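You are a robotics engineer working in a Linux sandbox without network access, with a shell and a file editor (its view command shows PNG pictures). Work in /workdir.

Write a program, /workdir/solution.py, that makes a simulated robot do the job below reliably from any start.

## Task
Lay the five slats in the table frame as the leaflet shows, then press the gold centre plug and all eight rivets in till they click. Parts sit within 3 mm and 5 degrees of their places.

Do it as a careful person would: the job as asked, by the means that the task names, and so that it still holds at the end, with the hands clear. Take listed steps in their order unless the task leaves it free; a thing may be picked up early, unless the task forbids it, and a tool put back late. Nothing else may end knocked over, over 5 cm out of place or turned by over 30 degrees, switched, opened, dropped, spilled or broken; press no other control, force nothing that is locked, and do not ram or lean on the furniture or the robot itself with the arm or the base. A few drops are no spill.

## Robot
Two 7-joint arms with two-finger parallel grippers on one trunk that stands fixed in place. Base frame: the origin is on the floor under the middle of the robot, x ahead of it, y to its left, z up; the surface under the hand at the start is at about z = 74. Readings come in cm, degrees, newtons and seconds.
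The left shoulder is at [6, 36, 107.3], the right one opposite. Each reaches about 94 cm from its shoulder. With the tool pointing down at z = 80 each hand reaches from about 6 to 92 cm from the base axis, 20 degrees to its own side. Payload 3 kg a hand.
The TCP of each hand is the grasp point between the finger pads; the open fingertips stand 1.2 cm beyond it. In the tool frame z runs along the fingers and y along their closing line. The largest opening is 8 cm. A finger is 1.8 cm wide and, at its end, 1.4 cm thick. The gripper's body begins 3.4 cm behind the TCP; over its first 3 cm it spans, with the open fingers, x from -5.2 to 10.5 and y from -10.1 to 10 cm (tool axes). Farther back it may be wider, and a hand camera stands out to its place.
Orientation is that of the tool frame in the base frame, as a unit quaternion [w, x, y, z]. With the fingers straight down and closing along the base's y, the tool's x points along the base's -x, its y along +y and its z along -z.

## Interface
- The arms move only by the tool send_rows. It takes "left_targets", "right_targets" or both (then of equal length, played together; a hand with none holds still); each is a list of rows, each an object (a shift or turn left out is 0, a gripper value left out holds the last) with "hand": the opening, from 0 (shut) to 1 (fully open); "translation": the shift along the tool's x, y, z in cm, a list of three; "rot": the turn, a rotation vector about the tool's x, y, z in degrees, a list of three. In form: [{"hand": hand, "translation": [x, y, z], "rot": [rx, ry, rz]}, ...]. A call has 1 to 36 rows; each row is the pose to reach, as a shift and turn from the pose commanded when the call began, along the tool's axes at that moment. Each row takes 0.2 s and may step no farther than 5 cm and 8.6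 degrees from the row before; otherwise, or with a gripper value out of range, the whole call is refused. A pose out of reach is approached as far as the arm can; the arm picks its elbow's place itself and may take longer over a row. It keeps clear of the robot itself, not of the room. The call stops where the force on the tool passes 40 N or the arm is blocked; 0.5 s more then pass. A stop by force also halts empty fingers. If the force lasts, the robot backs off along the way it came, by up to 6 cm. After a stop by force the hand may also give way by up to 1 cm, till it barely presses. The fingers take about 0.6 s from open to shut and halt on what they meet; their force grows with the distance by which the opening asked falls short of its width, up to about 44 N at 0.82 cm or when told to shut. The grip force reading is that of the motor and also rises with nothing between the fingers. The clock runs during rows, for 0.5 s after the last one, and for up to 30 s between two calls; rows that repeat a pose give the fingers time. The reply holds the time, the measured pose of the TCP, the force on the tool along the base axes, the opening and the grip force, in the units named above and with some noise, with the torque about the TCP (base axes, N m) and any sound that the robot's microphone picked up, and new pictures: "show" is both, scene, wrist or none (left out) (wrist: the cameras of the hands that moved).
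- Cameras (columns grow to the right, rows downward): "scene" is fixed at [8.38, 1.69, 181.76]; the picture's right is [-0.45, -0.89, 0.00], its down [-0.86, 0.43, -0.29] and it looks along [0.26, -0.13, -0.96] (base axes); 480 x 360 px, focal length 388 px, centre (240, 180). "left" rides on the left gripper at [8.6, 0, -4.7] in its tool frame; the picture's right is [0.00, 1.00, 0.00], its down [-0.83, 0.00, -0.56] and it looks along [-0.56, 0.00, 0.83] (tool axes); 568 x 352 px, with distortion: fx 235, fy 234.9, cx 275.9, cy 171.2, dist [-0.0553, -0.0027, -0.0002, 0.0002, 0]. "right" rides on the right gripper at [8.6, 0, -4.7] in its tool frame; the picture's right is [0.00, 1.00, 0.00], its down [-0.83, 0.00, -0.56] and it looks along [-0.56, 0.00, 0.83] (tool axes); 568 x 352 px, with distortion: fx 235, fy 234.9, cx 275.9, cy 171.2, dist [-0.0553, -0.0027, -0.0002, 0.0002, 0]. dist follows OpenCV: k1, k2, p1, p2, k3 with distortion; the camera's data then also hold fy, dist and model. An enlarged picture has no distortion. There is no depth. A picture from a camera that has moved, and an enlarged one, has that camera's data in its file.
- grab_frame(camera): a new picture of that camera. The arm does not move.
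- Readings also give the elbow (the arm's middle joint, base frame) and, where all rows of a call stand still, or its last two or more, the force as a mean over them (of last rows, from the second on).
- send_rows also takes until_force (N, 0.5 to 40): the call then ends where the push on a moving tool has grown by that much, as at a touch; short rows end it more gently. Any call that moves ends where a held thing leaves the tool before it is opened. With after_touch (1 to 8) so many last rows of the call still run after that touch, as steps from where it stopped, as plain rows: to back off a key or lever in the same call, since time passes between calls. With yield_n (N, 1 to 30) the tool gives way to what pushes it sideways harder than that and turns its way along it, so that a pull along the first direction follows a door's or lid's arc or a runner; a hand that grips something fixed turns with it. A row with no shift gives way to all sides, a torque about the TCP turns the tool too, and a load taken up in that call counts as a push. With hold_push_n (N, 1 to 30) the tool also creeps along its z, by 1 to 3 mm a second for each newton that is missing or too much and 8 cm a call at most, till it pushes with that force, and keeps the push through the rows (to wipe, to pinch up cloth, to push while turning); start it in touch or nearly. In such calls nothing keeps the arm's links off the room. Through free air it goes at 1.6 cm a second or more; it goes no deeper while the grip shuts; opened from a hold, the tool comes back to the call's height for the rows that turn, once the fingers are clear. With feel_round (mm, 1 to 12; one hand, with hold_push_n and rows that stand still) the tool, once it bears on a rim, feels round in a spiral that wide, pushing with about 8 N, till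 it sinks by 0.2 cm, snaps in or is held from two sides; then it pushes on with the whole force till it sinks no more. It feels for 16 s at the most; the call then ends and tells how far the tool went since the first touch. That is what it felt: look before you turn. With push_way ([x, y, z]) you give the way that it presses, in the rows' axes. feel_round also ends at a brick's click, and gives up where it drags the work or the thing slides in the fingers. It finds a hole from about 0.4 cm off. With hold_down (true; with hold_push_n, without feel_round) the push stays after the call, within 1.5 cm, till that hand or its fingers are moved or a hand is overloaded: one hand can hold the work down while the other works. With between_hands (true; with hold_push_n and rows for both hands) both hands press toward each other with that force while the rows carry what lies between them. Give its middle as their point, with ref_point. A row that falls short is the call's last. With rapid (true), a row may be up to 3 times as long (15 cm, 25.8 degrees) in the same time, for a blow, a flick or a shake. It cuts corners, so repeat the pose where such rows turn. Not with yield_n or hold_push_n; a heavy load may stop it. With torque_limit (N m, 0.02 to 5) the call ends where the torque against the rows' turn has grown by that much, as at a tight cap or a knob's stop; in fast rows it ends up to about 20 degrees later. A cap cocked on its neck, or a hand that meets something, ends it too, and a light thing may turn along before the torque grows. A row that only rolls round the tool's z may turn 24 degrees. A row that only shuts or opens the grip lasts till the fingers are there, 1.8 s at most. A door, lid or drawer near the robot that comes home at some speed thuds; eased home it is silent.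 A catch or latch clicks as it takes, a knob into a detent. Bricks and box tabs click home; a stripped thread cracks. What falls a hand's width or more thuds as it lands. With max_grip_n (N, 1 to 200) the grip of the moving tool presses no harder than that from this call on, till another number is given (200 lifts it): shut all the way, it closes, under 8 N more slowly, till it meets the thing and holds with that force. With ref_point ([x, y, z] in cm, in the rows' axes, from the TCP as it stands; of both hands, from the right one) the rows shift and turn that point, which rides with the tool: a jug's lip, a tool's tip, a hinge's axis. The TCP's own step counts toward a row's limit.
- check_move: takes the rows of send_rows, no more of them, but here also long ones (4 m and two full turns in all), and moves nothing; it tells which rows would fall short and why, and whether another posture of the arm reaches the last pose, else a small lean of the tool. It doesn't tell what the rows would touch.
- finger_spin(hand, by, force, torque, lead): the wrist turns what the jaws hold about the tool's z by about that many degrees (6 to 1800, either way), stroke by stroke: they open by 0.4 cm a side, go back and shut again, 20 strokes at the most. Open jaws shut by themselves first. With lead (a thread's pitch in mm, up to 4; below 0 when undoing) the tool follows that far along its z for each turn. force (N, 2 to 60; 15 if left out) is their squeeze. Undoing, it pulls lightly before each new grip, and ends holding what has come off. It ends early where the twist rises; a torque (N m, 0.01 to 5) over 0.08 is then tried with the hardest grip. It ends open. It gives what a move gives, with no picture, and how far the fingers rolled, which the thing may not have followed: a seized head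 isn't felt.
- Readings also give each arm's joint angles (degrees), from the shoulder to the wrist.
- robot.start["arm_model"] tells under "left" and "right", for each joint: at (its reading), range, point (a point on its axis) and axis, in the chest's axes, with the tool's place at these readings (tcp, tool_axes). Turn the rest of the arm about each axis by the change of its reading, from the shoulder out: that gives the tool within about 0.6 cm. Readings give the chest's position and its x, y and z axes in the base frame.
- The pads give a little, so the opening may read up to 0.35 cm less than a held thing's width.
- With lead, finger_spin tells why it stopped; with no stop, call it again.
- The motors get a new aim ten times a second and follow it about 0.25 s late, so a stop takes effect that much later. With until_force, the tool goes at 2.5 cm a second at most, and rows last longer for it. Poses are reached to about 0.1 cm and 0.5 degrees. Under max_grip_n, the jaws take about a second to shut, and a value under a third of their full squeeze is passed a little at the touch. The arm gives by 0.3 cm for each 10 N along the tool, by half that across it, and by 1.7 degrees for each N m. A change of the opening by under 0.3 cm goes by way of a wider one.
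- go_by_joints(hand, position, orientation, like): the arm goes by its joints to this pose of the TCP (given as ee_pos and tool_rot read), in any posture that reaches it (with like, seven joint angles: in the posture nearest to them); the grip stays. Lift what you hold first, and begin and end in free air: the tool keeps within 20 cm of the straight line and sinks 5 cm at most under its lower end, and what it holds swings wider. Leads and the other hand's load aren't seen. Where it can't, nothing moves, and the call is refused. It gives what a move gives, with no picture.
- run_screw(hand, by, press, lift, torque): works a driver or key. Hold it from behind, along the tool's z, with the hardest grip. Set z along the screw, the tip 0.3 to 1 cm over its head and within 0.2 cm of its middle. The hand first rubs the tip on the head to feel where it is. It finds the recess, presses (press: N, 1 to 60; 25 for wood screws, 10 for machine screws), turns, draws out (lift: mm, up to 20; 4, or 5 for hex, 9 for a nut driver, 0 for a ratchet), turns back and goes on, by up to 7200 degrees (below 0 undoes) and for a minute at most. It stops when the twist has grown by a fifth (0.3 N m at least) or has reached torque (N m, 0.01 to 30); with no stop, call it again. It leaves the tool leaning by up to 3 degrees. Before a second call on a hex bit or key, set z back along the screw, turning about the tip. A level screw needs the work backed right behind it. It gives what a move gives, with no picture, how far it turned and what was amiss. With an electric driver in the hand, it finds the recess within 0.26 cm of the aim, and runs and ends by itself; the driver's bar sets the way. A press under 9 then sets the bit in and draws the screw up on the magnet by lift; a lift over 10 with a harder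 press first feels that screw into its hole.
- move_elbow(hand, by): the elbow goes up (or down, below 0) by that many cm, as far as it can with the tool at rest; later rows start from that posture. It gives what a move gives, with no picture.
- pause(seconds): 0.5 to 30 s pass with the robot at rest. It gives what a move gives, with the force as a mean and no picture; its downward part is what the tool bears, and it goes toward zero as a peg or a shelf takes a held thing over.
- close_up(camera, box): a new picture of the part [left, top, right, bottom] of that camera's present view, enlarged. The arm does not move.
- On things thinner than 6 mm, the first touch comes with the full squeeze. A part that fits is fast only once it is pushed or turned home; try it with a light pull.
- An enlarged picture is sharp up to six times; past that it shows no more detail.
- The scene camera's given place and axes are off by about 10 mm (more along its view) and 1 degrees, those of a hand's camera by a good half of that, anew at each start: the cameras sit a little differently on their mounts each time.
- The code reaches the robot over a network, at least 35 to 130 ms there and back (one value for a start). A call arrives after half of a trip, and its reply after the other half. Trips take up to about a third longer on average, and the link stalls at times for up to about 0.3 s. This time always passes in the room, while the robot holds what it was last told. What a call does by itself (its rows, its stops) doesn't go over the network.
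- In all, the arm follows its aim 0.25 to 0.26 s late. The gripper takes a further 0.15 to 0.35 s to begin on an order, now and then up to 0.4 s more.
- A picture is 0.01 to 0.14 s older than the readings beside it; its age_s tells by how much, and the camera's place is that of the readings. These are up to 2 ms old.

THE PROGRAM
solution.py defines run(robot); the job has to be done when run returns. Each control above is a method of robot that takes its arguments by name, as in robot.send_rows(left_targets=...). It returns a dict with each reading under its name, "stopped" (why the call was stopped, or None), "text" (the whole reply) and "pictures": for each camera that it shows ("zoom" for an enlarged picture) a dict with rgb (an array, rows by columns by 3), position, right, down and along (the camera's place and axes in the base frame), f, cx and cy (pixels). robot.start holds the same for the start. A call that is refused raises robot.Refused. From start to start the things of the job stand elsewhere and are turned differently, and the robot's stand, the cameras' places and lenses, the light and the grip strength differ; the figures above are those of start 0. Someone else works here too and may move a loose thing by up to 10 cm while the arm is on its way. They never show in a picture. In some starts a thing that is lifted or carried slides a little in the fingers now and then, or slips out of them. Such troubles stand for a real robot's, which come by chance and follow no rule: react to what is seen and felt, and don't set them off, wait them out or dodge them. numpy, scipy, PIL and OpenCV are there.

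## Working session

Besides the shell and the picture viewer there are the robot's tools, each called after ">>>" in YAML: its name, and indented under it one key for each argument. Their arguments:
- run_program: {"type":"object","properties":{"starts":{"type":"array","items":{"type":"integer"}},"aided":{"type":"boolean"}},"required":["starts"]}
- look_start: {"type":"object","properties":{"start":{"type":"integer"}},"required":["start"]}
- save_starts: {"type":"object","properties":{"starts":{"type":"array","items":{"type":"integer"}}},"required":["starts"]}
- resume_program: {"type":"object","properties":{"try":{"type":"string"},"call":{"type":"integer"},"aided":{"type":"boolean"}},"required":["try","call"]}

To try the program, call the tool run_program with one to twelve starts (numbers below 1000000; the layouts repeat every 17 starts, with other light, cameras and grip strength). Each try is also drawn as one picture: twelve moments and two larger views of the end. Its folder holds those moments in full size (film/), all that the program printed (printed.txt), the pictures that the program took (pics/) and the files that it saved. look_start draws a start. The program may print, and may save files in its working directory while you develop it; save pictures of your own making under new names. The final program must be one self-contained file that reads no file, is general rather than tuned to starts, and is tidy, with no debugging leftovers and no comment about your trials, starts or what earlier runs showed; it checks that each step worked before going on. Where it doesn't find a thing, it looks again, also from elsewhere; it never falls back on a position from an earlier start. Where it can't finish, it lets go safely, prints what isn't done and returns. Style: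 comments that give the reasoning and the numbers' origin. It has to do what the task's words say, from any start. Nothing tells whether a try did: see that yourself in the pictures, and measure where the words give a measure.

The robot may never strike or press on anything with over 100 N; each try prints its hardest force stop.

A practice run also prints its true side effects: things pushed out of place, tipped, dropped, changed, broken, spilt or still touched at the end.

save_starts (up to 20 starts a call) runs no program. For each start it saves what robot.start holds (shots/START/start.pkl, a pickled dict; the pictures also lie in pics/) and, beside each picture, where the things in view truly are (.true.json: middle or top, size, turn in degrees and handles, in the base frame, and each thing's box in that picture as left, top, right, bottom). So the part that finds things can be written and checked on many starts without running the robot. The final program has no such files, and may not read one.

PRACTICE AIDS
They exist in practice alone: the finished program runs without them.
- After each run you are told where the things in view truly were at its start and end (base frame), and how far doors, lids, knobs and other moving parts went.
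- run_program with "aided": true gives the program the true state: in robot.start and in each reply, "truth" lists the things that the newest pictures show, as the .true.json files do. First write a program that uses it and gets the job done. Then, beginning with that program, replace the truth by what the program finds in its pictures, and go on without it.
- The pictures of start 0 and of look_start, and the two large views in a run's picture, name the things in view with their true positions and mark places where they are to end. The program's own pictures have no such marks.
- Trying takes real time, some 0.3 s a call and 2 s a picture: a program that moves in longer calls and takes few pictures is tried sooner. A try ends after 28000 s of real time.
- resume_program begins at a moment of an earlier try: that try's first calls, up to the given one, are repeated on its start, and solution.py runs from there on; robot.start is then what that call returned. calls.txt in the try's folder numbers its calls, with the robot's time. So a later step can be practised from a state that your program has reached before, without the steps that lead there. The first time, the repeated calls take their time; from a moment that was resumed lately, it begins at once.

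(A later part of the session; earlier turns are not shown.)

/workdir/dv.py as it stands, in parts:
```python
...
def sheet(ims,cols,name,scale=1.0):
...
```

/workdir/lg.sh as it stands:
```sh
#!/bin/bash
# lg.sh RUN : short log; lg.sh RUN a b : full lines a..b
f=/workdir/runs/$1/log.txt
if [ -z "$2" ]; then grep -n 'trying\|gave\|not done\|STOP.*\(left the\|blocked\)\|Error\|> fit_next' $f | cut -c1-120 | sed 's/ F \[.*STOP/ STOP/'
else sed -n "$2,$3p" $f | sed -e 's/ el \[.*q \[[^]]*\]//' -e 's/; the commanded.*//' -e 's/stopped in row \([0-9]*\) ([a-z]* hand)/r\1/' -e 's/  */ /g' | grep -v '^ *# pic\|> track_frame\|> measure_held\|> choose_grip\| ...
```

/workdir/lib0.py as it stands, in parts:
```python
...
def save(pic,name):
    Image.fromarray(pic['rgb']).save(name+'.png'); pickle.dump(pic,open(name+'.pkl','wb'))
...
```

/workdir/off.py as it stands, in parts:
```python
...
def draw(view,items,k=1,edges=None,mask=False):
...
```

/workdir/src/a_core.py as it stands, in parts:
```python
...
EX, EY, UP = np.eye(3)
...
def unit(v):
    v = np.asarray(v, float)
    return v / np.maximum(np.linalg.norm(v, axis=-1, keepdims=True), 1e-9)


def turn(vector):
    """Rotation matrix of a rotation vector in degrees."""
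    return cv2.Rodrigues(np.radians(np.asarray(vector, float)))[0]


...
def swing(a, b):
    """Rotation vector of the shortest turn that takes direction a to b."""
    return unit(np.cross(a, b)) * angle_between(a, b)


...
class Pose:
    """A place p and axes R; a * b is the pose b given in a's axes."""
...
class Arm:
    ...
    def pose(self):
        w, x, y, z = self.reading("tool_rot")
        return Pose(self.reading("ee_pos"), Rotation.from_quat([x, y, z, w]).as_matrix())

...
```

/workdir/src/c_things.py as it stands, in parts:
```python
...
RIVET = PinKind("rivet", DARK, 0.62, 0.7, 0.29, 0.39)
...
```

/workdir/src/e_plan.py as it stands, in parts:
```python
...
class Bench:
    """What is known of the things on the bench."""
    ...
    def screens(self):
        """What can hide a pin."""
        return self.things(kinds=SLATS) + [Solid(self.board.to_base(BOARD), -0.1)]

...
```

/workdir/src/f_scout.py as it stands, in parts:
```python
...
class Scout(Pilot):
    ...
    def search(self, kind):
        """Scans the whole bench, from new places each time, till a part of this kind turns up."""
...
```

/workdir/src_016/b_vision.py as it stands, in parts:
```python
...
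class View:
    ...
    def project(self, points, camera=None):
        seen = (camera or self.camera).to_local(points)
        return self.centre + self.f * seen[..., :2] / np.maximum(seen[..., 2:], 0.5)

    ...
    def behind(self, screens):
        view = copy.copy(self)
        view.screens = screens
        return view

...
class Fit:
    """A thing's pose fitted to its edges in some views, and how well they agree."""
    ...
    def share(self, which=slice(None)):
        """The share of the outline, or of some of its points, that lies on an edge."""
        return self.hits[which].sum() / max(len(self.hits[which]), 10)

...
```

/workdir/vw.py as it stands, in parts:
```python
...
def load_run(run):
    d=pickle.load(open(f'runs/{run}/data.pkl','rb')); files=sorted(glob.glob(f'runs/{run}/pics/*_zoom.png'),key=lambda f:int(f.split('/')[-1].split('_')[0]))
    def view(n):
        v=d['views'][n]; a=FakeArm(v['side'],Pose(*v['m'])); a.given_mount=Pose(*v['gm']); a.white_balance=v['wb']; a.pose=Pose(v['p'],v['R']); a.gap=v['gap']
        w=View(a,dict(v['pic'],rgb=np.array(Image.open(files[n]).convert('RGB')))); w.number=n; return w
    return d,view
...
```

View /workdir/my/a.png

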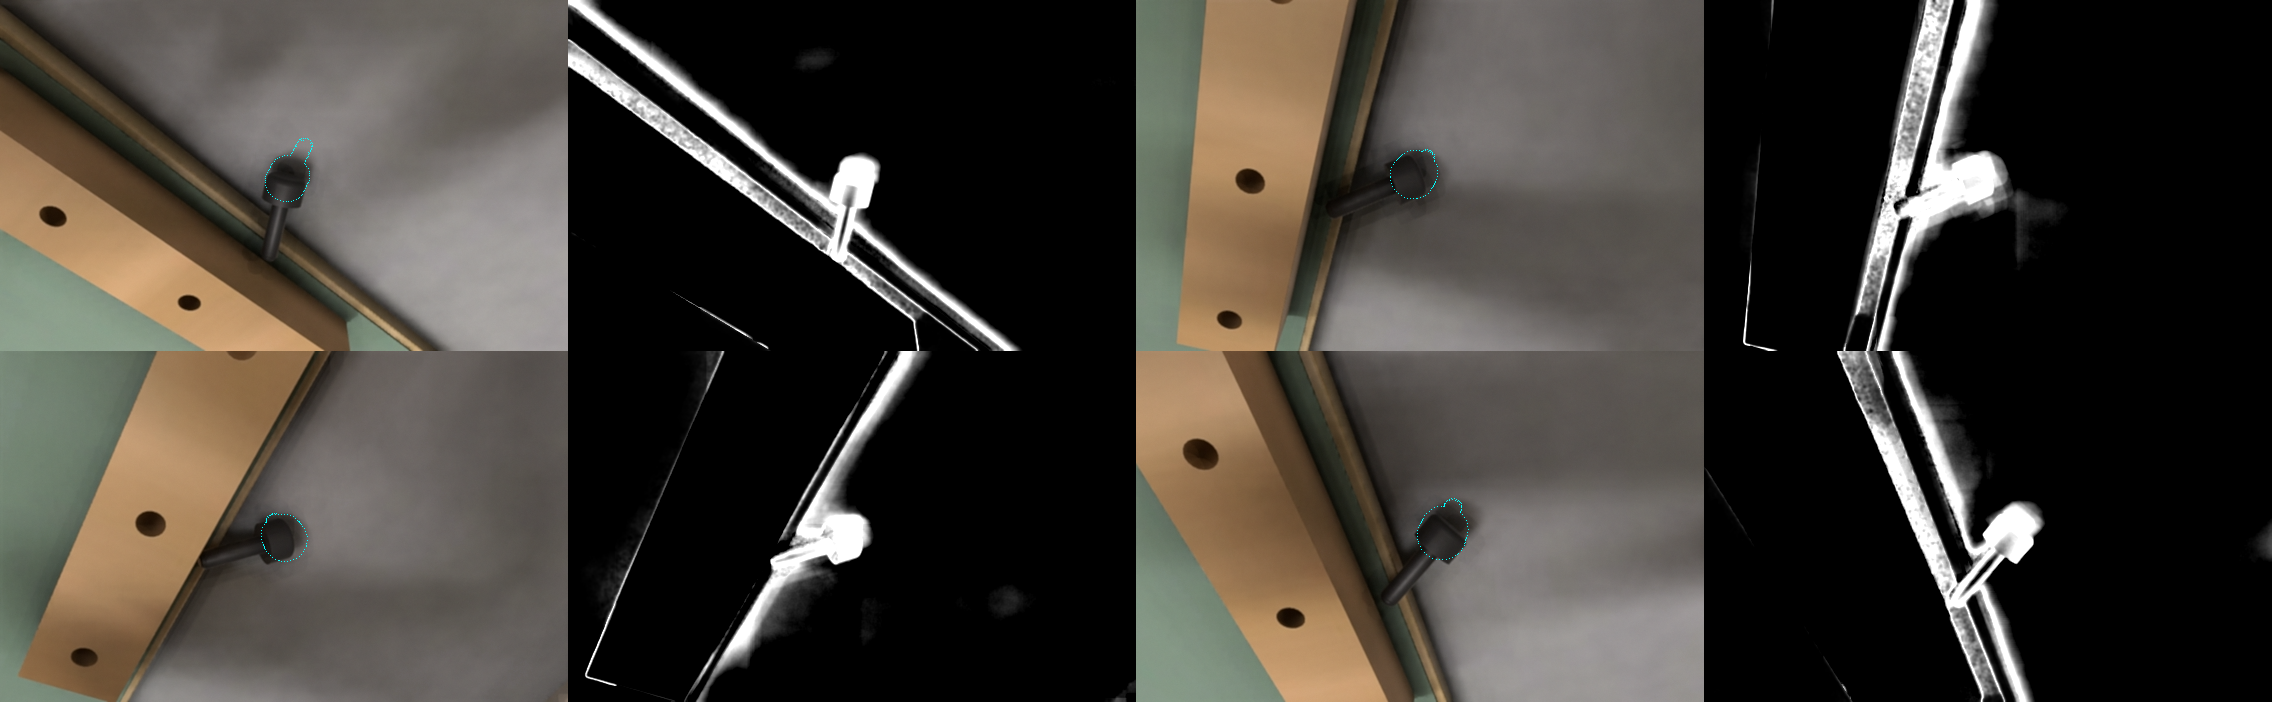

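```bash
cd /workdir && cat > t31.py <<'EOF'
from vw import *
import re
def num(s): return np.array([float(x) for x in s.split()])
run='017_start11'; d,view=load_run(run); L=open(f'runs/{run}/log.txt').read().splitlines()
m=re.search(r'P\[(.*?)\] y(\S+)',[l for l in L if '< calibrate_camera' in l][0]); F=Pose(num(m[1]),turn(float(m[2])*UP))
B=Bench(F); ims=[]
rng=np.random.default_rng(0)
for vs,p in (((119,120),[53.76,41.6,74.75]),((126,127),[53.73,41.58,74.67])):
    V=[view(n).behind(B.screens()) for n in vs]; p=np.array(p)
    res=[]
    for k in range(40):
        ax=unit(np.array([-.35,.75,-.45])+rng.normal(size=3)*.2)
        f=Fit(V,Pose(p+rng.normal(size=3)*.2,turn(swing(UP,ax))),RIVET.shapes,(1,1,1,25,25,0),.5 if k%2 else .25); res.append(((f.hits-.5).sum(),f,k%2))
    res.sort(key=lambda r:-r[0])
    for s,f,k in res[::4]: print(s,k,f.pose.p,f.pose.R[:,2],'%.2f'%f.share(),len(f.hits))
    f=res[0][1]
    for v,e in zip(V,f.edges):
        im=draw(v,[(f.pose,RIVET.shapes)],2,e); c=(v.project(f.pose.p)*2).astype(int); ims.append(im[c[1]-150:c[1]+200,c[0]-250:c[0]+150])
    print()
sheet(ims,4,'a.png')
EOF
python3 t31.py
```

```text
72.5 0 [53.77 41.58 74.66] [-0.48  0.8  -0.35] 0.83 219
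65.0 0 [53.77 41.58 74.65] [-0.49  0.8  -0.35] 0.80 218
14.0 0 [53.78 41.56 74.66] [-0.3   0.64 -0.71] 0.56 216
-0.5 1 [53.75 41.62 74.63] [-0.32  0.86 -0.39] 0.50 217
-7.5 1 [53.74 41.63 74.51] [-0.19  0.87 -0.45] 0.47 219
-8.5 0 [53.38 41.86 74.86] [-0.23  0.71 -0.66] 0.46 217
-12.0 1 [53.76 41.63 74.61] [-0.49  0.56 -0.67] 0.44 214
-19.5 0 [53.65 41.76 74.78] [-0.21  0.92 -0.33] 0.41 221
-21.0 0 [53.64 41.62 74.97] [-0.19  0.84 -0.51] 0.40 218
-36.5 0 [53.74 41.45 74.79] [-0.1   0.94 -0.32] 0.33 221

89.0 0 [53.78 41.6  74.7 ] [-0.46  0.8  -0.38] 0.91 218
80.5 1 [53.76 41.61 74.71] [-0.48  0.81 -0.35] 0.87 217
11.5 0 [53.8  41.63 74.63] [-0.36  0.87 -0.34] 0.56 209
6.5 1 [53.74 41.58 74.76] [-0.4   0.87 -0.29] 0.53 207
3.0 1 [53.72 41.53 74.83] [-0.31  0.86 -0.41] 0.51 206
1.5 1 [53.61 41.59 74.91] [-0.16  0.84 -0.51] 0.51 217
-4.5 0 [53.74 41.51 74.77] [-0.19  0.88 -0.43] 0.48 197
-10.5 1 [53.82 41.63 74.61] [-0.53  0.67 -0.51] 0.45 217
-15.5 0 [53.65 41.52 74.67] [-0.41  0.84 -0.35] 0.43 207
-27.0 0 [53.82 41.58 74.68] [-0.42  0.62 -0.66] 0.38 216
```

View /workdir/my/a.png

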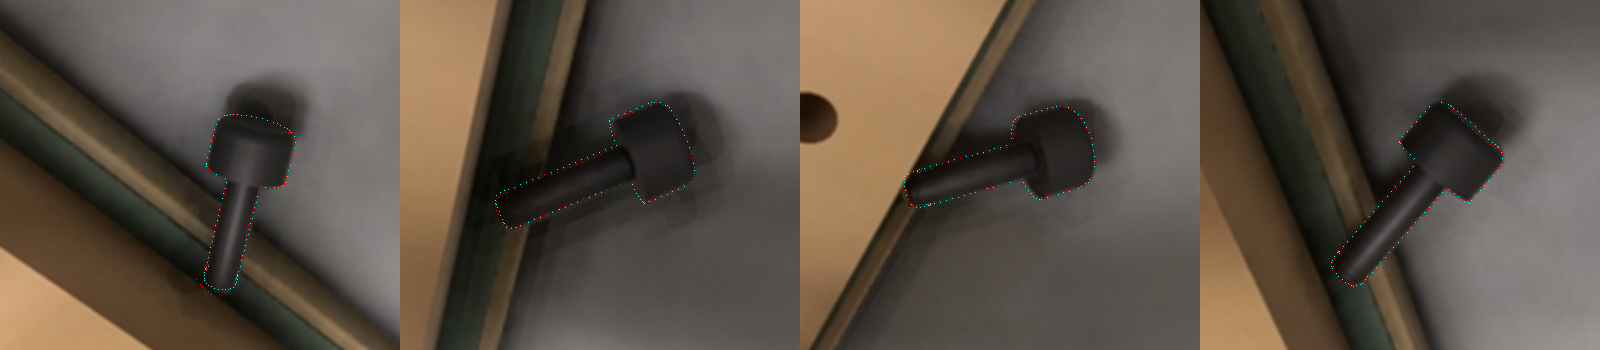

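```bash
cd /workdir && grep -n 'DROP\|< measure \|> measure \|^trying\|> push\|< push' runs/017_start10/log.txt | awk -F: '$1>700' | cut -c1-130 | head -24;  grep -n 'DROP\|< measure \|> measure \|^trying\|> push\|< push' runs/017_start10/log.txt | tail -12 | cut -c1-130
```

```text
712:  > measure [v75, v76] short slat P[60.93 18.   79.88] y0.2 l0.0
715:  < measure <short slat P[60.94 18.05 79.93] y0.3 l0.1 q1.00 f0>  cpu 0.2
732:  > measure [v77, v78] plug P[ 55.83 -37.09  76.59] y0.0 l0.0
733:  < measure <plug P[ 55.79 -37.13  76.57] y0.0 l0.0 q0.88 f0>  cpu 0.6
792:  > measure [v81, v82] rivet P[ 61.13 -40.3   76.56] y0.0 l0.0
793:  < measure <rivet P[ 61.14 -40.33  76.49] y0.0 l0.0 q0.95 f0>  cpu 0.5
849:  > measure [v85, v86] rivet P[ 75.62 -33.05  77.63] y0.0 l0.0
850:  < measure <rivet P[ 75.62 -33.13  77.63] y0.0 l0.0 q0.96 f0>  cpu 0.6
870:trying: DROP rivet [  7.  -12.4   7.7]
877:trying again: the rivet is no longer square in the fingers
922:  > measure [v93, v94] rivet P[67.33 -1.12 79.71] y-12.7 l63.0
923:  < measure <rivet P[67.29 -1.13 79.78] y-1.9 l64.0 q0.66 f0>  cpu 1.3
930:  > push <rivet P[67.29 -1.13 79.78] y-1.9 l64.0 q0.72 f1> [..] 5
931:  < push False  cpu 27.4
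934:trying again: there is no room for the fingers round the rivet
944:  > measure [v95, v96] rivet P[67.29 -1.13 79.78] y-1.9 l64.0
945:  < measure <rivet P[67.25 -1.12 79.82] y7.1 l62.1 q0.77 f0>  cpu 1.3
952:  > push <rivet P[67.25 -1.12 79.82] y7.1 l62.1 q0.72 f2> [..] 5
953:  < push False  cpu 29.8
956:trying again: there is no room for the fingers round the rivet
967:  > measure [v97, v98] rivet P[ 68.92 -34.27  77.65] y0.0 l0.0
968:  < measure <rivet P[ 68.92 -34.32  77.56] y0.0 l0.0 q0.95 f0>  cpu 0.6
1019:  > measure [v101, v102] rivet P[ 57.79 -24.89  77.72] y0.0 l0.0
1020:  < measure <rivet P[ 57.81 -24.92  77.62] y0.0 l0.0 q0.81 f0>  cpu 0.6
1837:  > push <rivet P[67.32 -1.16 79.75] y0.8 l62.0 q0.66 f5> [..] 5
1838:  < push False  cpu 21.0
1841:trying again: there is no room for the fingers round the rivet
1851:  > measure [v216, v217] rivet P[67.32 -1.16 79.75] y0.8 l62.0
1852:  < measure <rivet P[67.29 -1.14 79.79] y7.0 l62.3 q0.77 f0>  cpu 1.0
1859:  > push <rivet P[67.29 -1.14 79.79] y7.0 l62.3 q0.66 f6> [..] 5
1860:  < push False  cpu 23.6
1863:trying again: there is no room for the fingers round the rivet
1873:  > measure [v218, v219] rivet P[67.29 -1.14 79.79] y7.0 l62.3
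1874:  < measure <rivet P[67.3  -1.15 79.8 ] y-2.7 l61.8 q0.75 f0>  cpu 1.1
1881:  > push <rivet P[67.3  -1.15 79.8 ] y-2.7 l61.8 q0.66 f7> [..] 5
1882:  < push False  cpu 24.8
```

```bash
cd /workdir && python3 vw.py 017_start10 a.png 2 v93 v94 v95 v96
```

```text
(no output)
```

View /workdir/my/a.png

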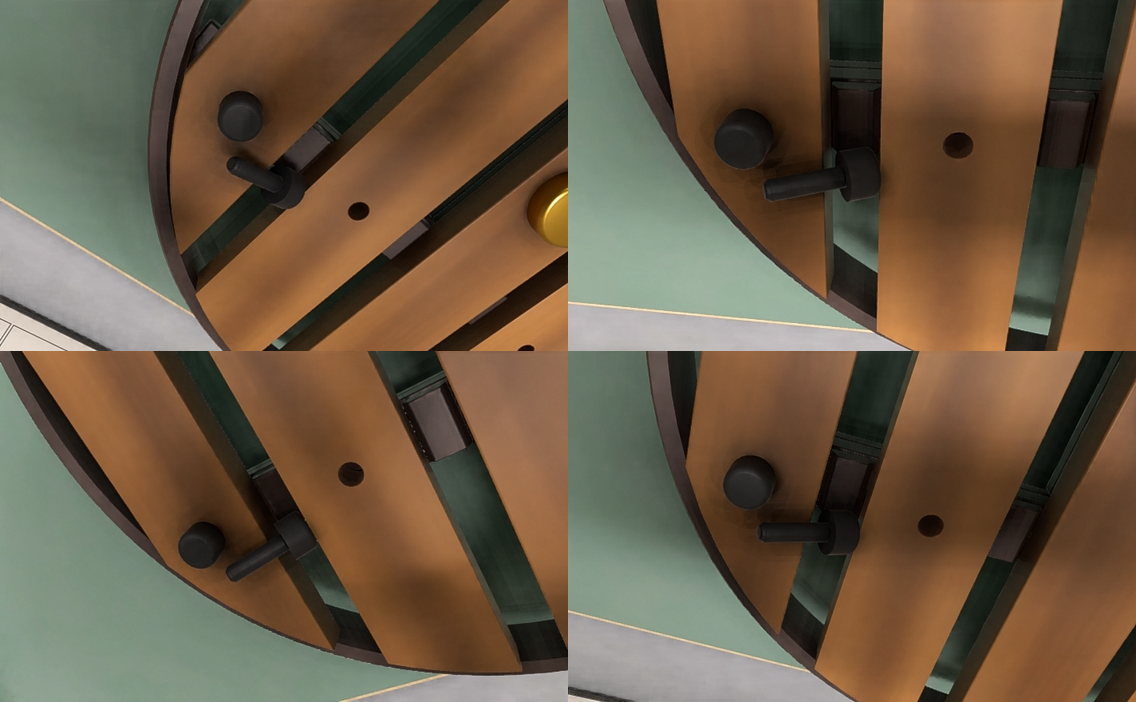

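```bash
cd /workdir && cat > t32.py <<'EOF'
import re,glob,numpy as np
def num(s): return np.array([float(x) for x in s.split()])
tot=0
for f in sorted(glob.glob('runs/0*_start*/log.txt')):
    L=open(f).read().splitlines()
    c=[l for l in L if '< calibrate_camera' in l]
    if not c: continue
    m=re.search(r'P\[(.*?)\]',c[0]); F=num(m[1]); picks=sum('> pick' in l for l in L); tot+=picks
    for i,l in enumerate(L):
        if l.startswith('trying again') and ('left the tool' in l or 'no longer' in l or 'slipped' in l):
            j=max(k for k in range(i) if '> pick' in L[k])
            if any('DROP' in x for x in L[j:i]): continue
            kind=re.search(r'<(.*?) P\[(.*?)\]',L[j]); 
            calls=[re.search(r'\. t(\d+).*?[lr] \d+ \[(.*?)\].*gap (\S+)',x) for x in L[j:i]]; calls=[c for c in calls if c]
            print(f[5:-8],kind[1],'from',(num(kind[2])-F).round(0),'at',(num(calls[-1][2])-F).round(0),'gap',calls[-1][3],l[14:70])
print(tot,'picks')
EOF
python3 t32.py
```

```text
009_start2 short slat from [  0. -27.  -2.] at [  0. -27.   1.] gap 0.00 stopped in row 7 (right hand): the held thing left the t
011_start2 short slat from [  0. -27.  -2.] at [  0. -11.   5.] gap 0.00 stopped in row 14 (right hand): the held thing left the 
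012_start0 short slat from [-0. 34. -2.] at [ 4. 15.  8.] gap 0.00 stopped in row 12 (left hand): the held thing left the t
012_start1 rivet from [ 1. 49. -2.] at [-4. 14.  8.] gap 0.01 stopped in row 15 (left hand): the held thing left the t
013_start0 short slat from [ 0. 34. -2.] at [ 2. 22.  8.] gap 0.00 stopped in row 13 (left hand): the held thing left the t
013_start1 rivet from [-5. 49. -2.] at [-5. 11.  7.] gap 0.01 stopped in row 17 (left hand): the held thing left the t
015_start0 rivet from [ -3. -42.  -1.] at [ -3. -41.   8.] gap 0.01 stopped in row 2 (right hand): the held thing left the t
015_start1 plug from [  1. -37.  -1.] at [  1. -37.   3.] gap 0.41 the plug is no longer square in the fingers
015_start1 rivet from [  2. -44.  -2.] at [ -5. -11.   7.] gap 0.00 stopped in row 8 (right hand): the held thing left the t
015_start13 rivet from [ 16. -26.  -1.] at [ 16. -24.   8.] gap 0.00 stopped in row 3 (right hand): the held thing left the t
015_start13 rivet from [ 19. -26.  -4.] at [ 20. -26.  -0.] gap 0.00 the rivet is no longer square in the fingers
015_start5 rivet from [ 12. -42.  -1.] at [  9. -22.   8.] gap 0.00 stopped in row 7 (right hand): the held thing left the t
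015_start9 rivet from [  2. -37.  -1.] at [-4. -1.  8.] gap 0.00 stopped in row 7 (right hand): the held thing left the t
016_start12 middling slat from [-0. 26. -2.] at [-0. 26.  3.] gap 0.00 stopped in row 11 (left hand): the held thing left the t
016_start12 middling slat from [-0. 26. -2.] at [0. 6. 8.] gap 0.01 stopped in row 9 (left hand): the held thing left the to
017_start14 rivet from [-4. 46. -4.] at [-4. 46.  8.] gap 0.00 stopped in row 1 (left hand): the held thing left the to
017_start8 middling slat from [ 0. 27. -2.] at [ 4. 10.  8.] gap 0.03 stopped in row 6 (left hand): the held thing left the to
428 picks
```

```bash
cd /workdir && grep -n 'STOP' runs/017_start8/log.txt | grep -v 'changed by' | cut -c1-260; echo; grep -n "pop\|blocked" runs/017_start12/log.txt | cut -c1-220; echo; grep -n 'find_hole' runs/017_start1[26]/log.txt | grep -B3 '!!' | cut -c1-170
```

```text
207:   . t245   l 6 [49.89  6.97 86.44] y0 l1 F [ 0.2 -0.2  0. ] gap 0.03 el [ 21.  28. 136.] q [ 22  16  11 132  -7  32  39]  STOP stopped in row 6 (left hand): the held thing left the tool; the commanded pose is now the measured one
558:  . t600   r 4 [ 45.97 -13.98  81.27] y-0 l12 F [-0.7 -1.   1.3] gap 4.53 el [ 22. -29. 135.] q [ 21  18   6 138   6  36  22]  STOP stopped in row 1 (right hand): the force on the tool passed its limit at 40 N (the readings are from after the stop); the co

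384:   . t402   l 14 [70.37 38.11 87.56] y-67 l4 F [ 1.2 -0.5 -0.1] gap 5.56 el [ 29.  41. 130.] q [-17  32  16 106  -7  44 -66]  STOP stopped in row 10 (left hand): the arm was blocked; the commanded pose is now the mea
385:   !! pick stopped in row 10 (left hand): the arm was blocked; the commanded pose is now the measured one
386:  !! take stopped in row 10 (left hand): the arm was blocked; the commanded pose is now the measured one
387: !! fit_next stopped in row 10 (left hand): the arm was blocked; the commanded pose is now the measured one
388:trying again: stopped in row 10 (left hand): the arm was blocked; the commanded pose is now the measured one
1201:  . t1257  HEARD ['pop'] l 5 [51.28  3.09 82.23] y-0 l8 F [-2.2  0.6 -0.6] gap 1.31 el [ 25.  25. 131.] q [ 27  27   8 120   2  38  32]  

runs/017_start12/log.txt:971:  > find_hole v103 Place[  5.2 -11.    1.8]
runs/017_start12/log.txt:972:   ~ fit 109 find_hole [v103] n 75 share 0.77 0.65 d [ 0.09 -0.03  0.  ] [0. 0. 0.]
runs/017_start12/log.txt:973:   ~ fit 110 find_hole [v103] n 24 share 0.29 0.29 d [ 0.03 -0.04  0.  ] [0. 0. 0.]
runs/017_start12/log.txt:974:   !! find_hole the hole in the short slat is not where it was
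--
runs/017_start16/log.txt:626:  > find_hole v62 Place[0.  0.  1.8]
runs/017_start16/log.txt:627:   ~ fit 159 find_hole [v62] n 50 share 1.00 1.00 d [ 0.   -0.01  0.  ] [0. 0. 0.]
runs/017_start16/log.txt:628:   ~ fit 160 find_hole [v62] n 0 share 0.00 0.00 d [0. 0. 0.] [0. 0. 0.]
runs/017_start16/log.txt:629:   !! find_hole the hole in the long slat is not where it was
runs/017_start16/log.txt:663:  > find_hole v67 Place[0.  0.  1.8]
runs/017_start16/log.txt:664:   ~ fit 168 find_hole [v67] n 45 share 1.00 1.00 d [-0.    0.01  0.  ] [0. 0. 0.]
runs/017_start16/log.txt:665:   ~ fit 169 find_hole [v67] n 0 share 0.00 0.00 d [0. 0. 0.] [0. 0. 0.]
runs/017_start16/log.txt:666:   !! find_hole the hole in the long slat is not where it was
```

```bash
cd /workdir && W=190 ./lg.sh 017_start8 530 575 | grep -v 'fit .* measure_held'; echo; W=170 ./lg.sh 017_start12 368 385; echo; W=170 ./lg.sh 017_start12 1178 1225 | grep -v 'fit .* measure_held'
```

```text
 < accept_slat False cpu 0.0
 > take <short slat P[ 46.01 -30.28 76.46] y-179.5 l0.3 q0.97 f1>
 < choose_grip [right, Grip(P[-0.08 0. 0.35] y-0.0 l12.0 open 5.6 c1.5)] cpu 1.9
 > pick <short slat P[ 46.01 -30.28 76.46] y-179.5 l0.3 q0.97 f1> right Grip(P[-0.08 0. 0.35] y-0.0 l12.0 open 5.6 c1.5)
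 . t582 r 9 [ 46.02 -30.31 80.91] y1 l12 F [-0.2 0.3 -0.4] gap 5.61 
 . t584 r 3 [ 46. -30.26 78.5 ] y1 l12 F [-0.3 -0.3 0.4] gap 5.61 
 . t586 r 11 [ 46.01 -30.29 76.75] y1 l12 F [ 0.5 -1.1 0.4] gap 5.61 uf4 
 . t588 r 5 [ 46.01 -30.28 76.75] y1 l12 F [-0.3 -1. 1.2] gap 3.94 
 . t590 r 5 [ 46.03 -30.3 79.45] y1 l12 F [ 0.5 -0.7 -1. ] gap 3.94 
 > lay_slat right
 > hover right 2.60 [15, 20, 4]
 . t591 r 4 [ 46.05 -30.23 86.4 ] y1 l12 F [ 0.9 0.9 -0.5] gap 3.94 
 . t593 r 5 [ 46.13 -15.46 86.52] y0 l12 F [ 0.7 -0.7 -0.8] gap 3.94 
 . t594 r 5 [ 46.07 -13.95 82.82] y0 l12 F [-0.4 -1.2 -0.4] gap 3.94 
 < measure_held None P[-0.11 -0.01 0.28] y-0.0 l12.3 axis [12.25 0.01] cpu 0.0
 < hover [Place[ 0. -11. 1.4], P[ -0. -11. 3.4] y180.0 l0.0, v62] cpu 0.2
 ~ fit 45 fit_frame [v62] n 38 share 0.71 0.41 d [-0.03 -0.01 0. ] [ 0. 0. -0.01]
 ~ fit 46 fit_frame [v62] n 162 share 0.98 0.97 d [-0.09 -0.02 0. ] [ 0. 0. -0.13]
 < track_frame None P[46.01 -2.99 78.47] y0.0 l0.0 cpu 0.1
 . t596 r 3 [ 46.07 -13.97 82.16] y-0 l12 F [ 0.1 0.2 -1.4] gap 3.94 
 . t597 r 3 [ 45.95 -13.99 82.14] y-0 l12 F [ 0.6 0.7 -0.6] gap 3.94 
 . t599 r 8 [ 45.97 -13.97 81.27] y-0 l12 F [0.5 0.3 0. ] gap 3.94 uf4 
 . t600 r 4 [ 45.97 -13.98 81.27] y-0 l12 F [-0.7 -1. 1.3] gap 4.53 STOP r1: the force on the tool passed its limit at 40 N (the readings are from after the stop)
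 . t602 r 6 [ 46.08 -14. 83.78] y-0 l12 F [-0.5 -0.1 -0.1] gap 4.51 
 . t603 r 1 [ 45.92 -14.04 86.45] y-0 l12 F [-1. -1.2 0.3] gap 4.51 
 . t604 go_by_joints r 0 [ 45.95 -13.99 86.47] y-0 l12 F [-0.9 0.3 -0.7] gap 4.51 
 . t606 r 9 [44.45 -8.24 97.87] y-30 l15 F [ 0.1 -1. 0.3] gap 8.01 
 . t610 r 11 [ 40.54 -14.12 98.03] y15 l6 F [ 0. -0.1 0.6] gap 8.01 
 > measure [v63, v64] short slat P[ 46.01 -13.99 79.87] y-180.0 l0.0
 ~ fit 47 fit_slat [v63, v64] n 306 share 0.96 0.96 d [0.02 0.01 0.02] [ 0.44 0.2 -0.08]
 ~ fit 48 fit_slat [v63, v64] n 402 share 0.98 0.99 d [ 0.01 0. -0. ] [ 0.15 -0.03 -0.06]
 < measure <short slat P[ 45.99 -14. 79.89] y179.9 l0.6 q0.96 f0> cpu 0.2
 > accept_slat <short slat P[ 45.99 -14. 79.89] y179.9 l0.6 q0.97 f1> [v63, v64]
 ~ fit 49 fit_frame [v63, v64] n 231 share 0.95 0.90 d [-0. 0.02 0. ] [0. 0. 0.04]
 ~ fit 50 fit_frame [v63, v64] n 677 share 0.72 0.71 d [-0.02 0.02 0. ] [ 0. 0. -0.07]
 < track_frame None P[46.01 -2.97 78.47] y0.1 l0.0 cpu 0.2
 < accept_slat True cpu 0.2

 . t394 l 10 [68. 34.2 93.89] y29 l8 F [1.1 0. 0.3] gap 7.95 
 . t395 go_by_joints l 0 [67.93 34.19 93.9 ] y29 l8 F [-0.8 0.8 -0.1] gap 7.95 
 . t398 l 11 [63.38 39.23 93.11] y-15 l6 F [-0.2 -0.5 0. ] gap 7.95 
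 > measure [v47, v48] short slat P[71.39 39.01 76.18] y-76.1 l4.5
 ~ fit 35 fit_slat [v47, v48] n 306 share 0.99 0.99 d [-0.09 0.01 -0.05] [-0.83 -0.16 0.15]
 ~ fit 36 fit_slat [v47, v48] n 402 share 0.99 1.00 d [ 0.02 -0.01 0.01] [-0.12 0.03 -0.01]
 < measure <short slat P[71.38 39.09 76.14] y-75.9 l4.8 q0.99 f0> cpu 0.1
 < locate [<short slat P[71.38 39.09 76.14] y-75.9 l4.8 q0.90 f1>, [v47, v48]] cpu 0.7
 > accept_slat <short slat P[71.38 39.09 76.14] y-75.9 l4.8 q0.90 f1> [v47, v48]
 < accept_slat False cpu 0.0
 > take <short slat P[71.38 39.09 76.14] y-75.9 l4.8 q0.90 f1>
 < choose_grip [left, Grip(P[1.11 0. 0.2 ] y180.0 l0.0 open 5.6 c0.4)] cpu 1.5
 > pick <short slat P[71.38 39.09 76.14] y-75.9 l4.8 q0.90 f1> left Grip(P[1.11 0. 0.2 ] y180.0 l0.0 open 5.6 c0.4)
 . t402 l 14 [70.37 38.11 87.56] y-67 l4 F [ 1.2 -0.5 -0.1] gap 5.56 STOP r10: the arm was blocked
 !! pick r10: the arm was blocked

 ~ fit 128 last_look [v125] n 98 share 0.93 0.89 d [0.03 0.02 0. ] [ 0. 0. -0.]
 . t1236 l 3 [42.18 31.66 80.12] y-0 l8 F [-0.2 -1.1 -1. ] gap 2.83 
 . t1238 l 11 [42.21 31.7 78.51] y-0 l8 F [-1.1 -0.4 -0.4] gap 2.83 uf4 
 . t1240 l 5 [42.2 31.7 78.51] y-0 l8 F [-0.4 0. 0.2] gap 1.26 
 . t1242 l 5 [42.24 31.68 81.12] y0 l8 F [0.2 0.4 0.1] gap 1.26 
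 > set_pin left
 > hover left 4.70 [1.50, 2.50, 1.50]
 . t1244 l 2 [42.18 31.67 86.35] y-0 l8 F [0. 0. 0.5] gap 1.26 
 . t1245 l 5 [46.57 17.39 86.5 ] y0 l8 F [0.3 0.4 0.8] gap 1.26 
 . t1247 l 8 [51.04 3.06 85.71] y-0 l8 F [ 0.2 -0.2 0.4] gap 1.26 
 < measure_held None P[-0.01 -0.04 0.85] y-179.9 l7.8 axis [ 7.66 -1.25] cpu 0.0
 < hover [Place[-5.2 11. 1.8], P[-5.2 11. 2.05] y-0.0 l0.0, v126] cpu 0.4
 > find_hole v126 Place[-5.2 11. 1.8]
 ~ fit 130 find_hole [v126] n 80 share 0.79 0.85 d [ 0.09 -0. 0. ] [0. 0. 0.]
 ~ fit 131 find_hole [v126] n 24 share 1.00 1.00 d [0. 0. 0.] [0. 0. 0.]
 < find_hole [-5.27 11.01 1.4 ] cpu 0.1
 . t1249 l 3 [51.02 3.06 83.62] y-0 l8 F [0.7 0.2 0.5] gap 1.31 
 . t1252 l 13 [51.04 3.08 82.24] y-0 l8 F [ 0.1 0.2 -0.1] gap 1.31 uf4 
 . t1253 l 1 [51.06 3.08 82.15] y-0 l8 F [0.7 0.7 0.5] gap 1.31 
 . t1255 l 11 [50.99 3.12 81.74] y-0 l8 F [-1.5 -0.7 -0.6] gap 1.31 uf4 STOP r7: the force on the tool changed by as much as was asked
 . t1257 HEARD ['pop'] l 5 [51.28 3.09 82.23] y-0 l8 F [-2.2 0.6 -0.6] gap 1.31 
 . t1259 l 11 [51.26 3.03 81.9 ] y-0 l8 F [-2.8 0. -0.1] gap 1.31 uf4 STOP r7: the force on the tool changed by as much as was asked
 . t1260 l 5 [50.99 3.15 82.2 ] y-0 l8 F [ 0.1 0.5 -0.5] gap 1.31 
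 . t1263 l 11 [50.97 3.07 81.35] y-0 l8 F [0.6 0.1 0.1] gap 1.31 uf4 
 . t1265 l 4 [50.98 3.08 81.35] y-0 l8 F [-0.3 1.6 0.3] gap 2.17 
 . t1267 l 6 [50.94 3.09 83.83] y-0 l8 F [0. 0. 0.6] gap 2.17 
 > press Place[-5.2 11. 1.8] 6
 . t1268 l 1 [51.02 3.13 86.36] y-0 l8 F [-0.7 -0.6 0.5] gap 2.17 
 . t1269 go_by_joints l 0 [50.9 3.07 86.46] y-0 l8 F [ 0.2 -0.7 -0.2] gap 2.17 
 . t1271 l 5 [50.95 3.04 84.51] y-0 l0 F [0.4 0.6 0.3] gap 0.01 
 . t1272 l 3 [51.03 3.02 83.11] y-0 l0 F [ 0.5 -0.2 0.4] gap 0.01 
 . t1276 HEARD ['snap'] l 22 [50.95 3.03 82.05] y-0 l0 F [ 0.2 -0.1 0.5] gap 0.01 uf6 STOP r15: the force on the tool changed by as much as was asked
 . t1277 l 2 [51.04 2.99 82.56] y-0 l0 F [0.2 1.3 0.5] gap 0.01 
> fit_next rivet
 > locate rivet
 . t1278 l 2 [50.99 3. 86.44] y-0 l0 F [-0.2 -0.9 0.3] gap 0.01 
 . t1280 l 6 [50.21 21.69 86.4 ] y16 l4 F [ 0.5 -0.4 0.4] gap 8.01 
 . t1282 go_by_joints l 0 [50.28 21.7 86.53] y16 l4 F [ 1. -0.4 0.4] gap 8.01 
 . t1284 l 8 [49.66 36.9 86.51] y29 l8 F [1. 0.8 0.5] gap 8.01 
 . t1285 go_by_joints l 0 [49.58 36.93 86.51] y29 l8 F [-0.5 -0.2 0. ] gap 8.01 
 . t1288 l 11 [47.99 38.67 86.57] y-15 l0 F [0.3 0.1 0.2] gap 8.01 
 > measure [v127, v128] rivet P[49.53 38.77 76.54] y0.0 l0.0
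 < measure <rivet P[49.47 38.78 76.58] y0.0 l0.0 q0.95 f0> cpu 0.6
```

```bash
cd /workdir && python3 vw.py 017_start12 b.png 2 f109 && python3 vw.py 017_start16 c.png 2 f159 f168 && python3 -c "
from PIL import Image
a=Image.open('my/b.png');b=Image.open('my/c.png');c=Image.new('RGB',(1136,702));c.paste(a,(0,0));c.paste(b,(0,351));c.save('my/a.png')"
```

```text
(no output)
```

View /workdir/my/a.png

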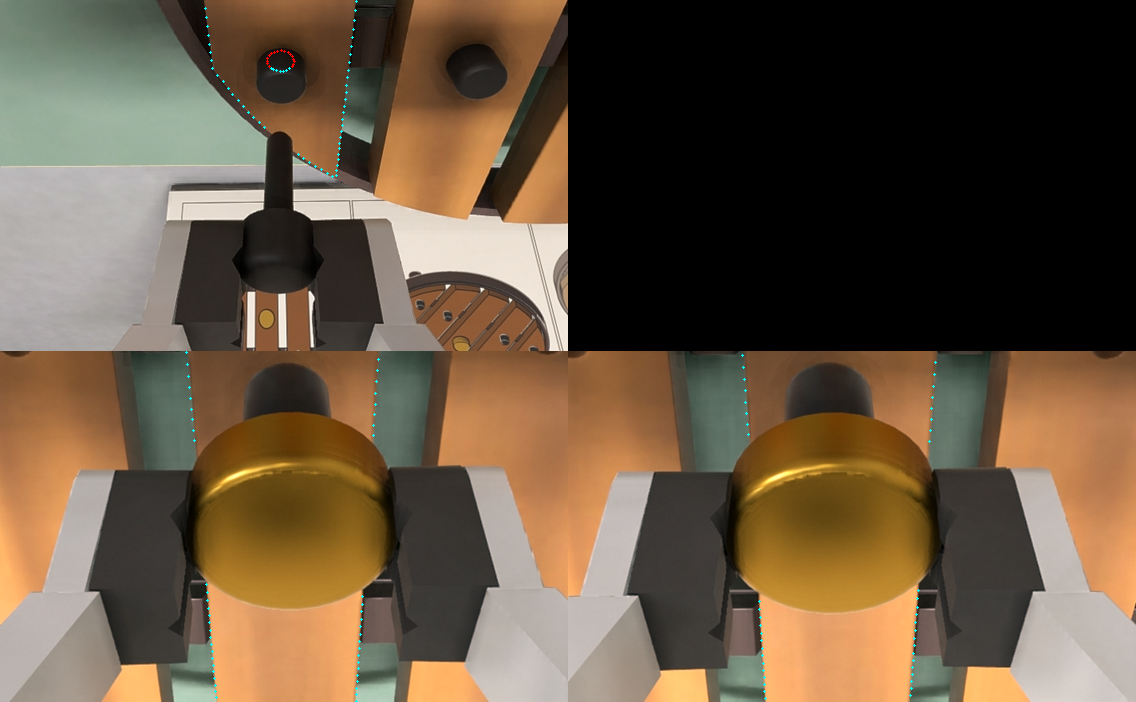

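```bash
cd /workdir && grep -h -B3 'arm was blocked; the comm' runs/01[3-7]*/log.txt | grep '\. t' | sed -e 's/  */ /g' | cut -c1-190; ls runs/017_start12 runs/017_start12/film | head -30; grep -n 'blocked' -B2 -A1 runs/017_start12/calls.txt | cut -c1-400; W=170 ./lg.sh 017_start16 612 626
```

```text
 . t400 l 24 [57.21 40.84 79.39] y-180 l1 F [-0.4 0.4 1.2] gap 5.61 el [ 26. 41. 132.] q [ -17 25 10 133 -10 23 -179] STOP stopped in row 24 (left hand): the arm was blocked; the commanded p
 . t402 l 14 [70.37 38.11 87.56] y-67 l4 F [ 1.2 -0.5 -0.1] gap 5.56 el [ 29. 41. 130.] q [-17 32 16 106 -7 44 -66] STOP stopped in row 10 (left hand): the arm was blocked; the commanded pos
runs/017_start12:
calls.txt
data.pkl
film
film.png
log.txt
pics
printed.txt
solution.py

runs/017_start12/film:
00_0s.png
01_37s.png
02_104s.png
03_176s.png
04_259s.png
05_360s.png
06_502s.png
07_707s.png
08_995s.png
09_1172s.png
10_1369s.png
11_1548s.png
 . t515 r 5 [ 46.53 -38.57 78.54] y0 l8 F [-0.2 0. -0.6] gap 2.62 
 . t517 r 5 [ 46.49 -38.55 81.1 ] y0 l8 F [-0.3 0. 0.2] gap 2.62 
 > set_pin right
 > hover right 4.70 [1.50, 2.50, 1.50]
 . t518 r 2 [ 46.51 -38.61 86.48] y0 l8 F [-0.1 -1.1 -1.3] gap 2.62 
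 . t520 go_by_joints r 0 [ 46.49 -38.59 86.46] y0 l8 F [-0.5 0.1 -0.3] gap 2.62 
 . t521 r 5 [ 50.03 -24.1 86.43] y0 l8 F [-0.1 -0.6 -0.3] gap 2.62 
 . t523 go_by_joints r 0 [ 50.04 -24.02 86.45] y0 l8 F [0.8 0.7 0.2] gap 2.62 
 . t525 r 10 [55.16 -2.91 85.86] y0 l8 F [ 1. -0.6 -0.7] gap 2.62 
 ~ fit 158 measure_held [v62] n 106 share 1.00 1.00 d [-0.03 0.03 0.02] [ 0. -1.21 0. ]
 < measure_held None P[-0.04 -0. 0.87] y-179.9 l9.2 axis [ 9.19 -0.1 ] cpu 0.0
 < hover [Place[0. 0. 1.8], P[0. 0. 2.05] y0.0 l0.0, v62] cpu 0.3
 > find_hole v62 Place[0. 0. 1.8]
```

View /workdir/runs/017_start12/film.png

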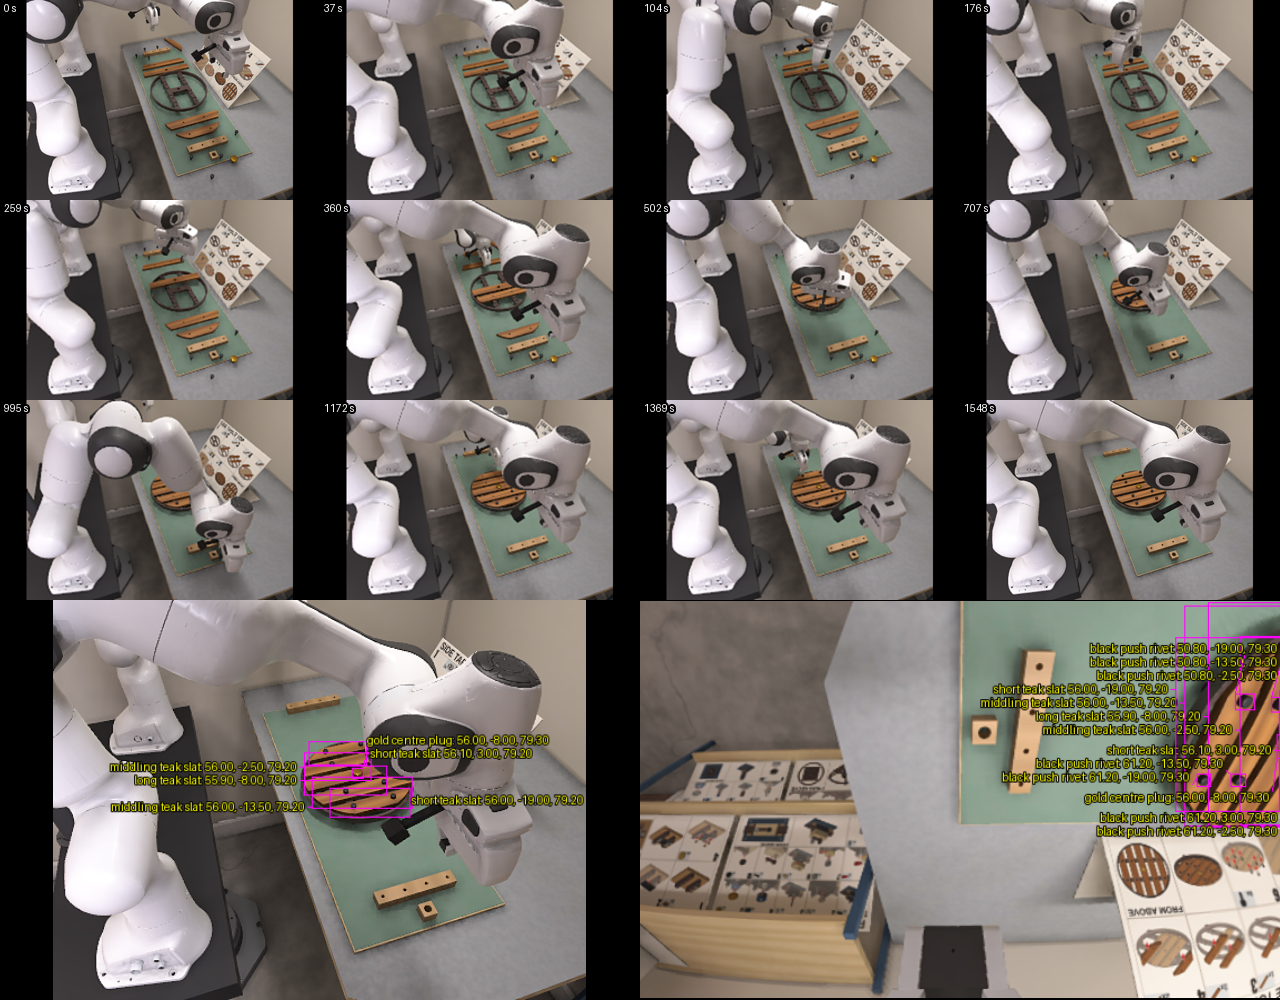

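```bash
cd /workdir && cat > t33.py <<'EOF'
import re,glob,numpy as np
def num(s): return np.array([float(x) for x in s.split()])
rows=[]
for f in sorted(glob.glob('runs/01[2-7]_start*/log.txt')):
    L=open(f).read().splitlines()
    c=[l for l in L if '< calibrate_camera' in l]
    if not c: continue
    m=re.search(r'P\[(.*?)\] y(\S+)',c[0]); F=num(m[1]); prev=None
    for i,l in enumerate(L):
        m=re.search(r'\. t(\d+) (\w*) .*? l (\d+) \[(.*?)\] y(-?\d+) l(\d+).* el \[(.*?)\] q \[(.*?)\]',l)
        if m:
            e=num(m[7]); rows.append((F[1]+61-e[1],f[5:-8],i+1,F[:2].round(),num(m[4]).round(),m[5],e,num(m[8]).astype(int),'BLOCKED' if 'blocked' in l else '',prev)); prev=(num(m[4]).round(),m[5],num(m[8])[2])
rows.sort(key=lambda r:r[0])
for r in rows[:28]: print('%.0f'%r[0],*r[1:])
print(len(rows),np.percentile([r[0] for r in rows],[1,5,25,50]))
EOF
python3 t33.py | cut -c1-200
```

```text
10 017_start16 1353 [61. -3.] [66.  9. 83.] -75 [ 34.  48. 119.] [ -36   61   61  117   36    6 -114]  (array([66.,  9., 92.]), '-76', np.float64(64.0))
10 017_start16 1354 [61. -3.] [66.  9. 83.] -75 [ 34.  48. 119.] [ -36   61   61  117   36    6 -114]  (array([66.,  9., 83.]), '-75', np.float64(61.0))
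10 017_start16 1356 [61. -3.] [66.  9. 83.] -75 [ 34.  48. 119.] [ -36   61   61  117   36    5 -114]  (array([66.,  9., 83.]), '-75', np.float64(60.0))
10 017_start16 1357 [61. -3.] [66.  9. 83.] -75 [ 34.  48. 119.] [ -36   61   60  117   36    5 -114]  (array([66.,  9., 83.]), '-75', np.float64(61.0))
10 017_start16 1358 [61. -3.] [66.  9. 83.] -76 [ 34.  48. 119.] [ -36   61   60  117   35    6 -114]  (array([66.,  9., 83.]), '-75', np.float64(60.0))
10 017_start16 1359 [61. -3.] [66.  9. 83.] -76 [ 34.  48. 119.] [ -36   61   60  117   35    6 -114]  (array([66.,  9., 83.]), '-76', np.float64(60.0))
10 017_start16 1362 [61. -3.] [66.  9. 82.] -76 [ 35.  48. 118.] [ -35   63   60  116   35    5 -114]  (array([66.,  9., 82.]), '-76', np.float64(60.0))
10 017_start16 1364 [61. -3.] [66.  9. 81.] -76 [ 35.  48. 118.] [ -35   63   59  116   34    5 -114]  (array([66.,  9., 81.]), '-76', np.float64(60.0))
11 017_start16 1343 [61. -3.] [66.  9. 92.] -76 [ 31.  47. 126.] [ -39   48   64  119   38   15 -106]  (array([67., 19., 86.]), '-77', np.float64(6.0))
11 017_start16 1355 [61. -3.] [66.  9. 83.] -75 [ 34.  47. 119.] [ -36   61   60  117   36    5 -114]  (array([66.,  9., 83.]), '-75', np.float64(61.0))
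11 017_start16 1360 [61. -3.] [66.  9. 83.] -76 [ 34.  47. 119.] [ -36   61   60  117   35    6 -114]  (array([66.,  9., 83.]), '-76', np.float64(60.0))
11 017_start16 1361 [61. -3.] [66.  9. 82.] -76 [ 35.  47. 118.] [ -35   63   60  116   35    5 -114]  (array([66.,  9., 83.]), '-76', np.float64(60.0))
11 017_start16 1363 [61. -3.] [66.  9. 81.] -76 [ 35.  47. 118.] [ -35   64   60  116   34    5 -115]  (array([66.,  9., 82.]), '-76', np.float64(60.0))
11 017_start16 1365 [61. -3.] [66.  9. 84.] -76 [ 34.  47. 120.] [ -36   60   60  117   35    6 -112]  (array([66.,  9., 81.]), '-76', np.float64(59.0))
11 017_start16 1367 [61. -3.] [66.  9. 86.] -76 [ 33.  47. 122.] [ -37   56   62  118   35    8 -110]  (array([66.,  9., 84.]), '-76', np.float64(60.0))
11 013_start0 538 [46. -8.] [ 50.  25. 104.] 3 [  8.  42. 139.] [ 50 -18 -35 139 -12  56  26] BLOCKED (array([ 40., -21.,  96.]), '15', np.float64(-16.0))
11 013_start0 542 [46. -8.] [ 50.  25. 104.] 3 [  8.  42. 139.] [ 50 -18 -35 139 -12  56  26]  (array([ 50.,  25., 104.]), '3', np.float64(-35.0))
12 017_start12 384 [56. -8.] [70. 38. 88.] -67 [ 29.  41. 130.] [-17  32  16 106  -7  44 -66] BLOCKED (array([63., 39., 93.]), '-15', np.float64(6.0))
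12 017_start12 390 [56. -8.] [70. 38. 88.] -67 [ 29.  41. 130.] [-17  32  16 106  -7  44 -66]  (array([70., 38., 88.]), '-67', np.float64(16.0))
12 017_start12 410 [56. -8.] [72. 38. 81.] -76 [ 32.  41. 126.] [-12  41  11 101  -4  39 -77]  (array([65., 37., 94.]), '15', np.float64(-4.0))
12 016_start12 875 [56. -8.] [72. 38. 81.] -76 [ 32.  41. 126.] [-13  41  12 101  -5  40 -77]  (array([63., 39., 93.]), '-15', np.float64(2.0))
12 016_start12 877 [56. -8.] [72. 38. 78.] -76 [ 33.  41. 125.] [-13  44  11 100  -5  38 -77]  (array([72., 38., 81.]), '-76', np.float64(12.0))
12 016_start12 878 [56. -8.] [72. 38. 76.] -76 [ 34.  41. 124.] [-13  46  11  99  -5  36 -76]  (array([72., 38., 78.]), '-76', np.float64(11.0))
12 016_start12 879 [56. -8.] [72. 38. 76.] -76 [ 34.  41. 124.] [-13  46  11  99  -5  36 -76]  (array([72., 38., 76.]), '-76', np.float64(11.0))
12 016_start12 880 [56. -8.] [72. 38. 79.] -76 [ 33.  41. 125.] [-13  43  12 101  -5  38 -77]  (array([72., 38., 76.]), '-76', np.float64(11.0))
12 017_start16 1368 [61. -3.] [66.  9. 94.] -76 [ 30.  46. 127.] [ -40   45   66  120   38   14 -104]  (array([66.,  9., 86.]), '-76', np.float64(62.0))
12 015_start13 520 [46. -8.] [57. 41. 79.] -180 [ 26.  41. 132.] [ -17   25   10  133  -10   23 -179] BLOCKED (array([53., 40., 93.]), '-43', np.float64(1.0))
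12 015_start13 546 [46. -8.] [57. 41. 77.] -180 [ 28.  41. 131.] [ -14   28    8  132   -7   20 -181]  (array([57., 41., 80.]), '-180', np.float64(8.0))
6267 [14.98 15.99 22.02 27.99]
```

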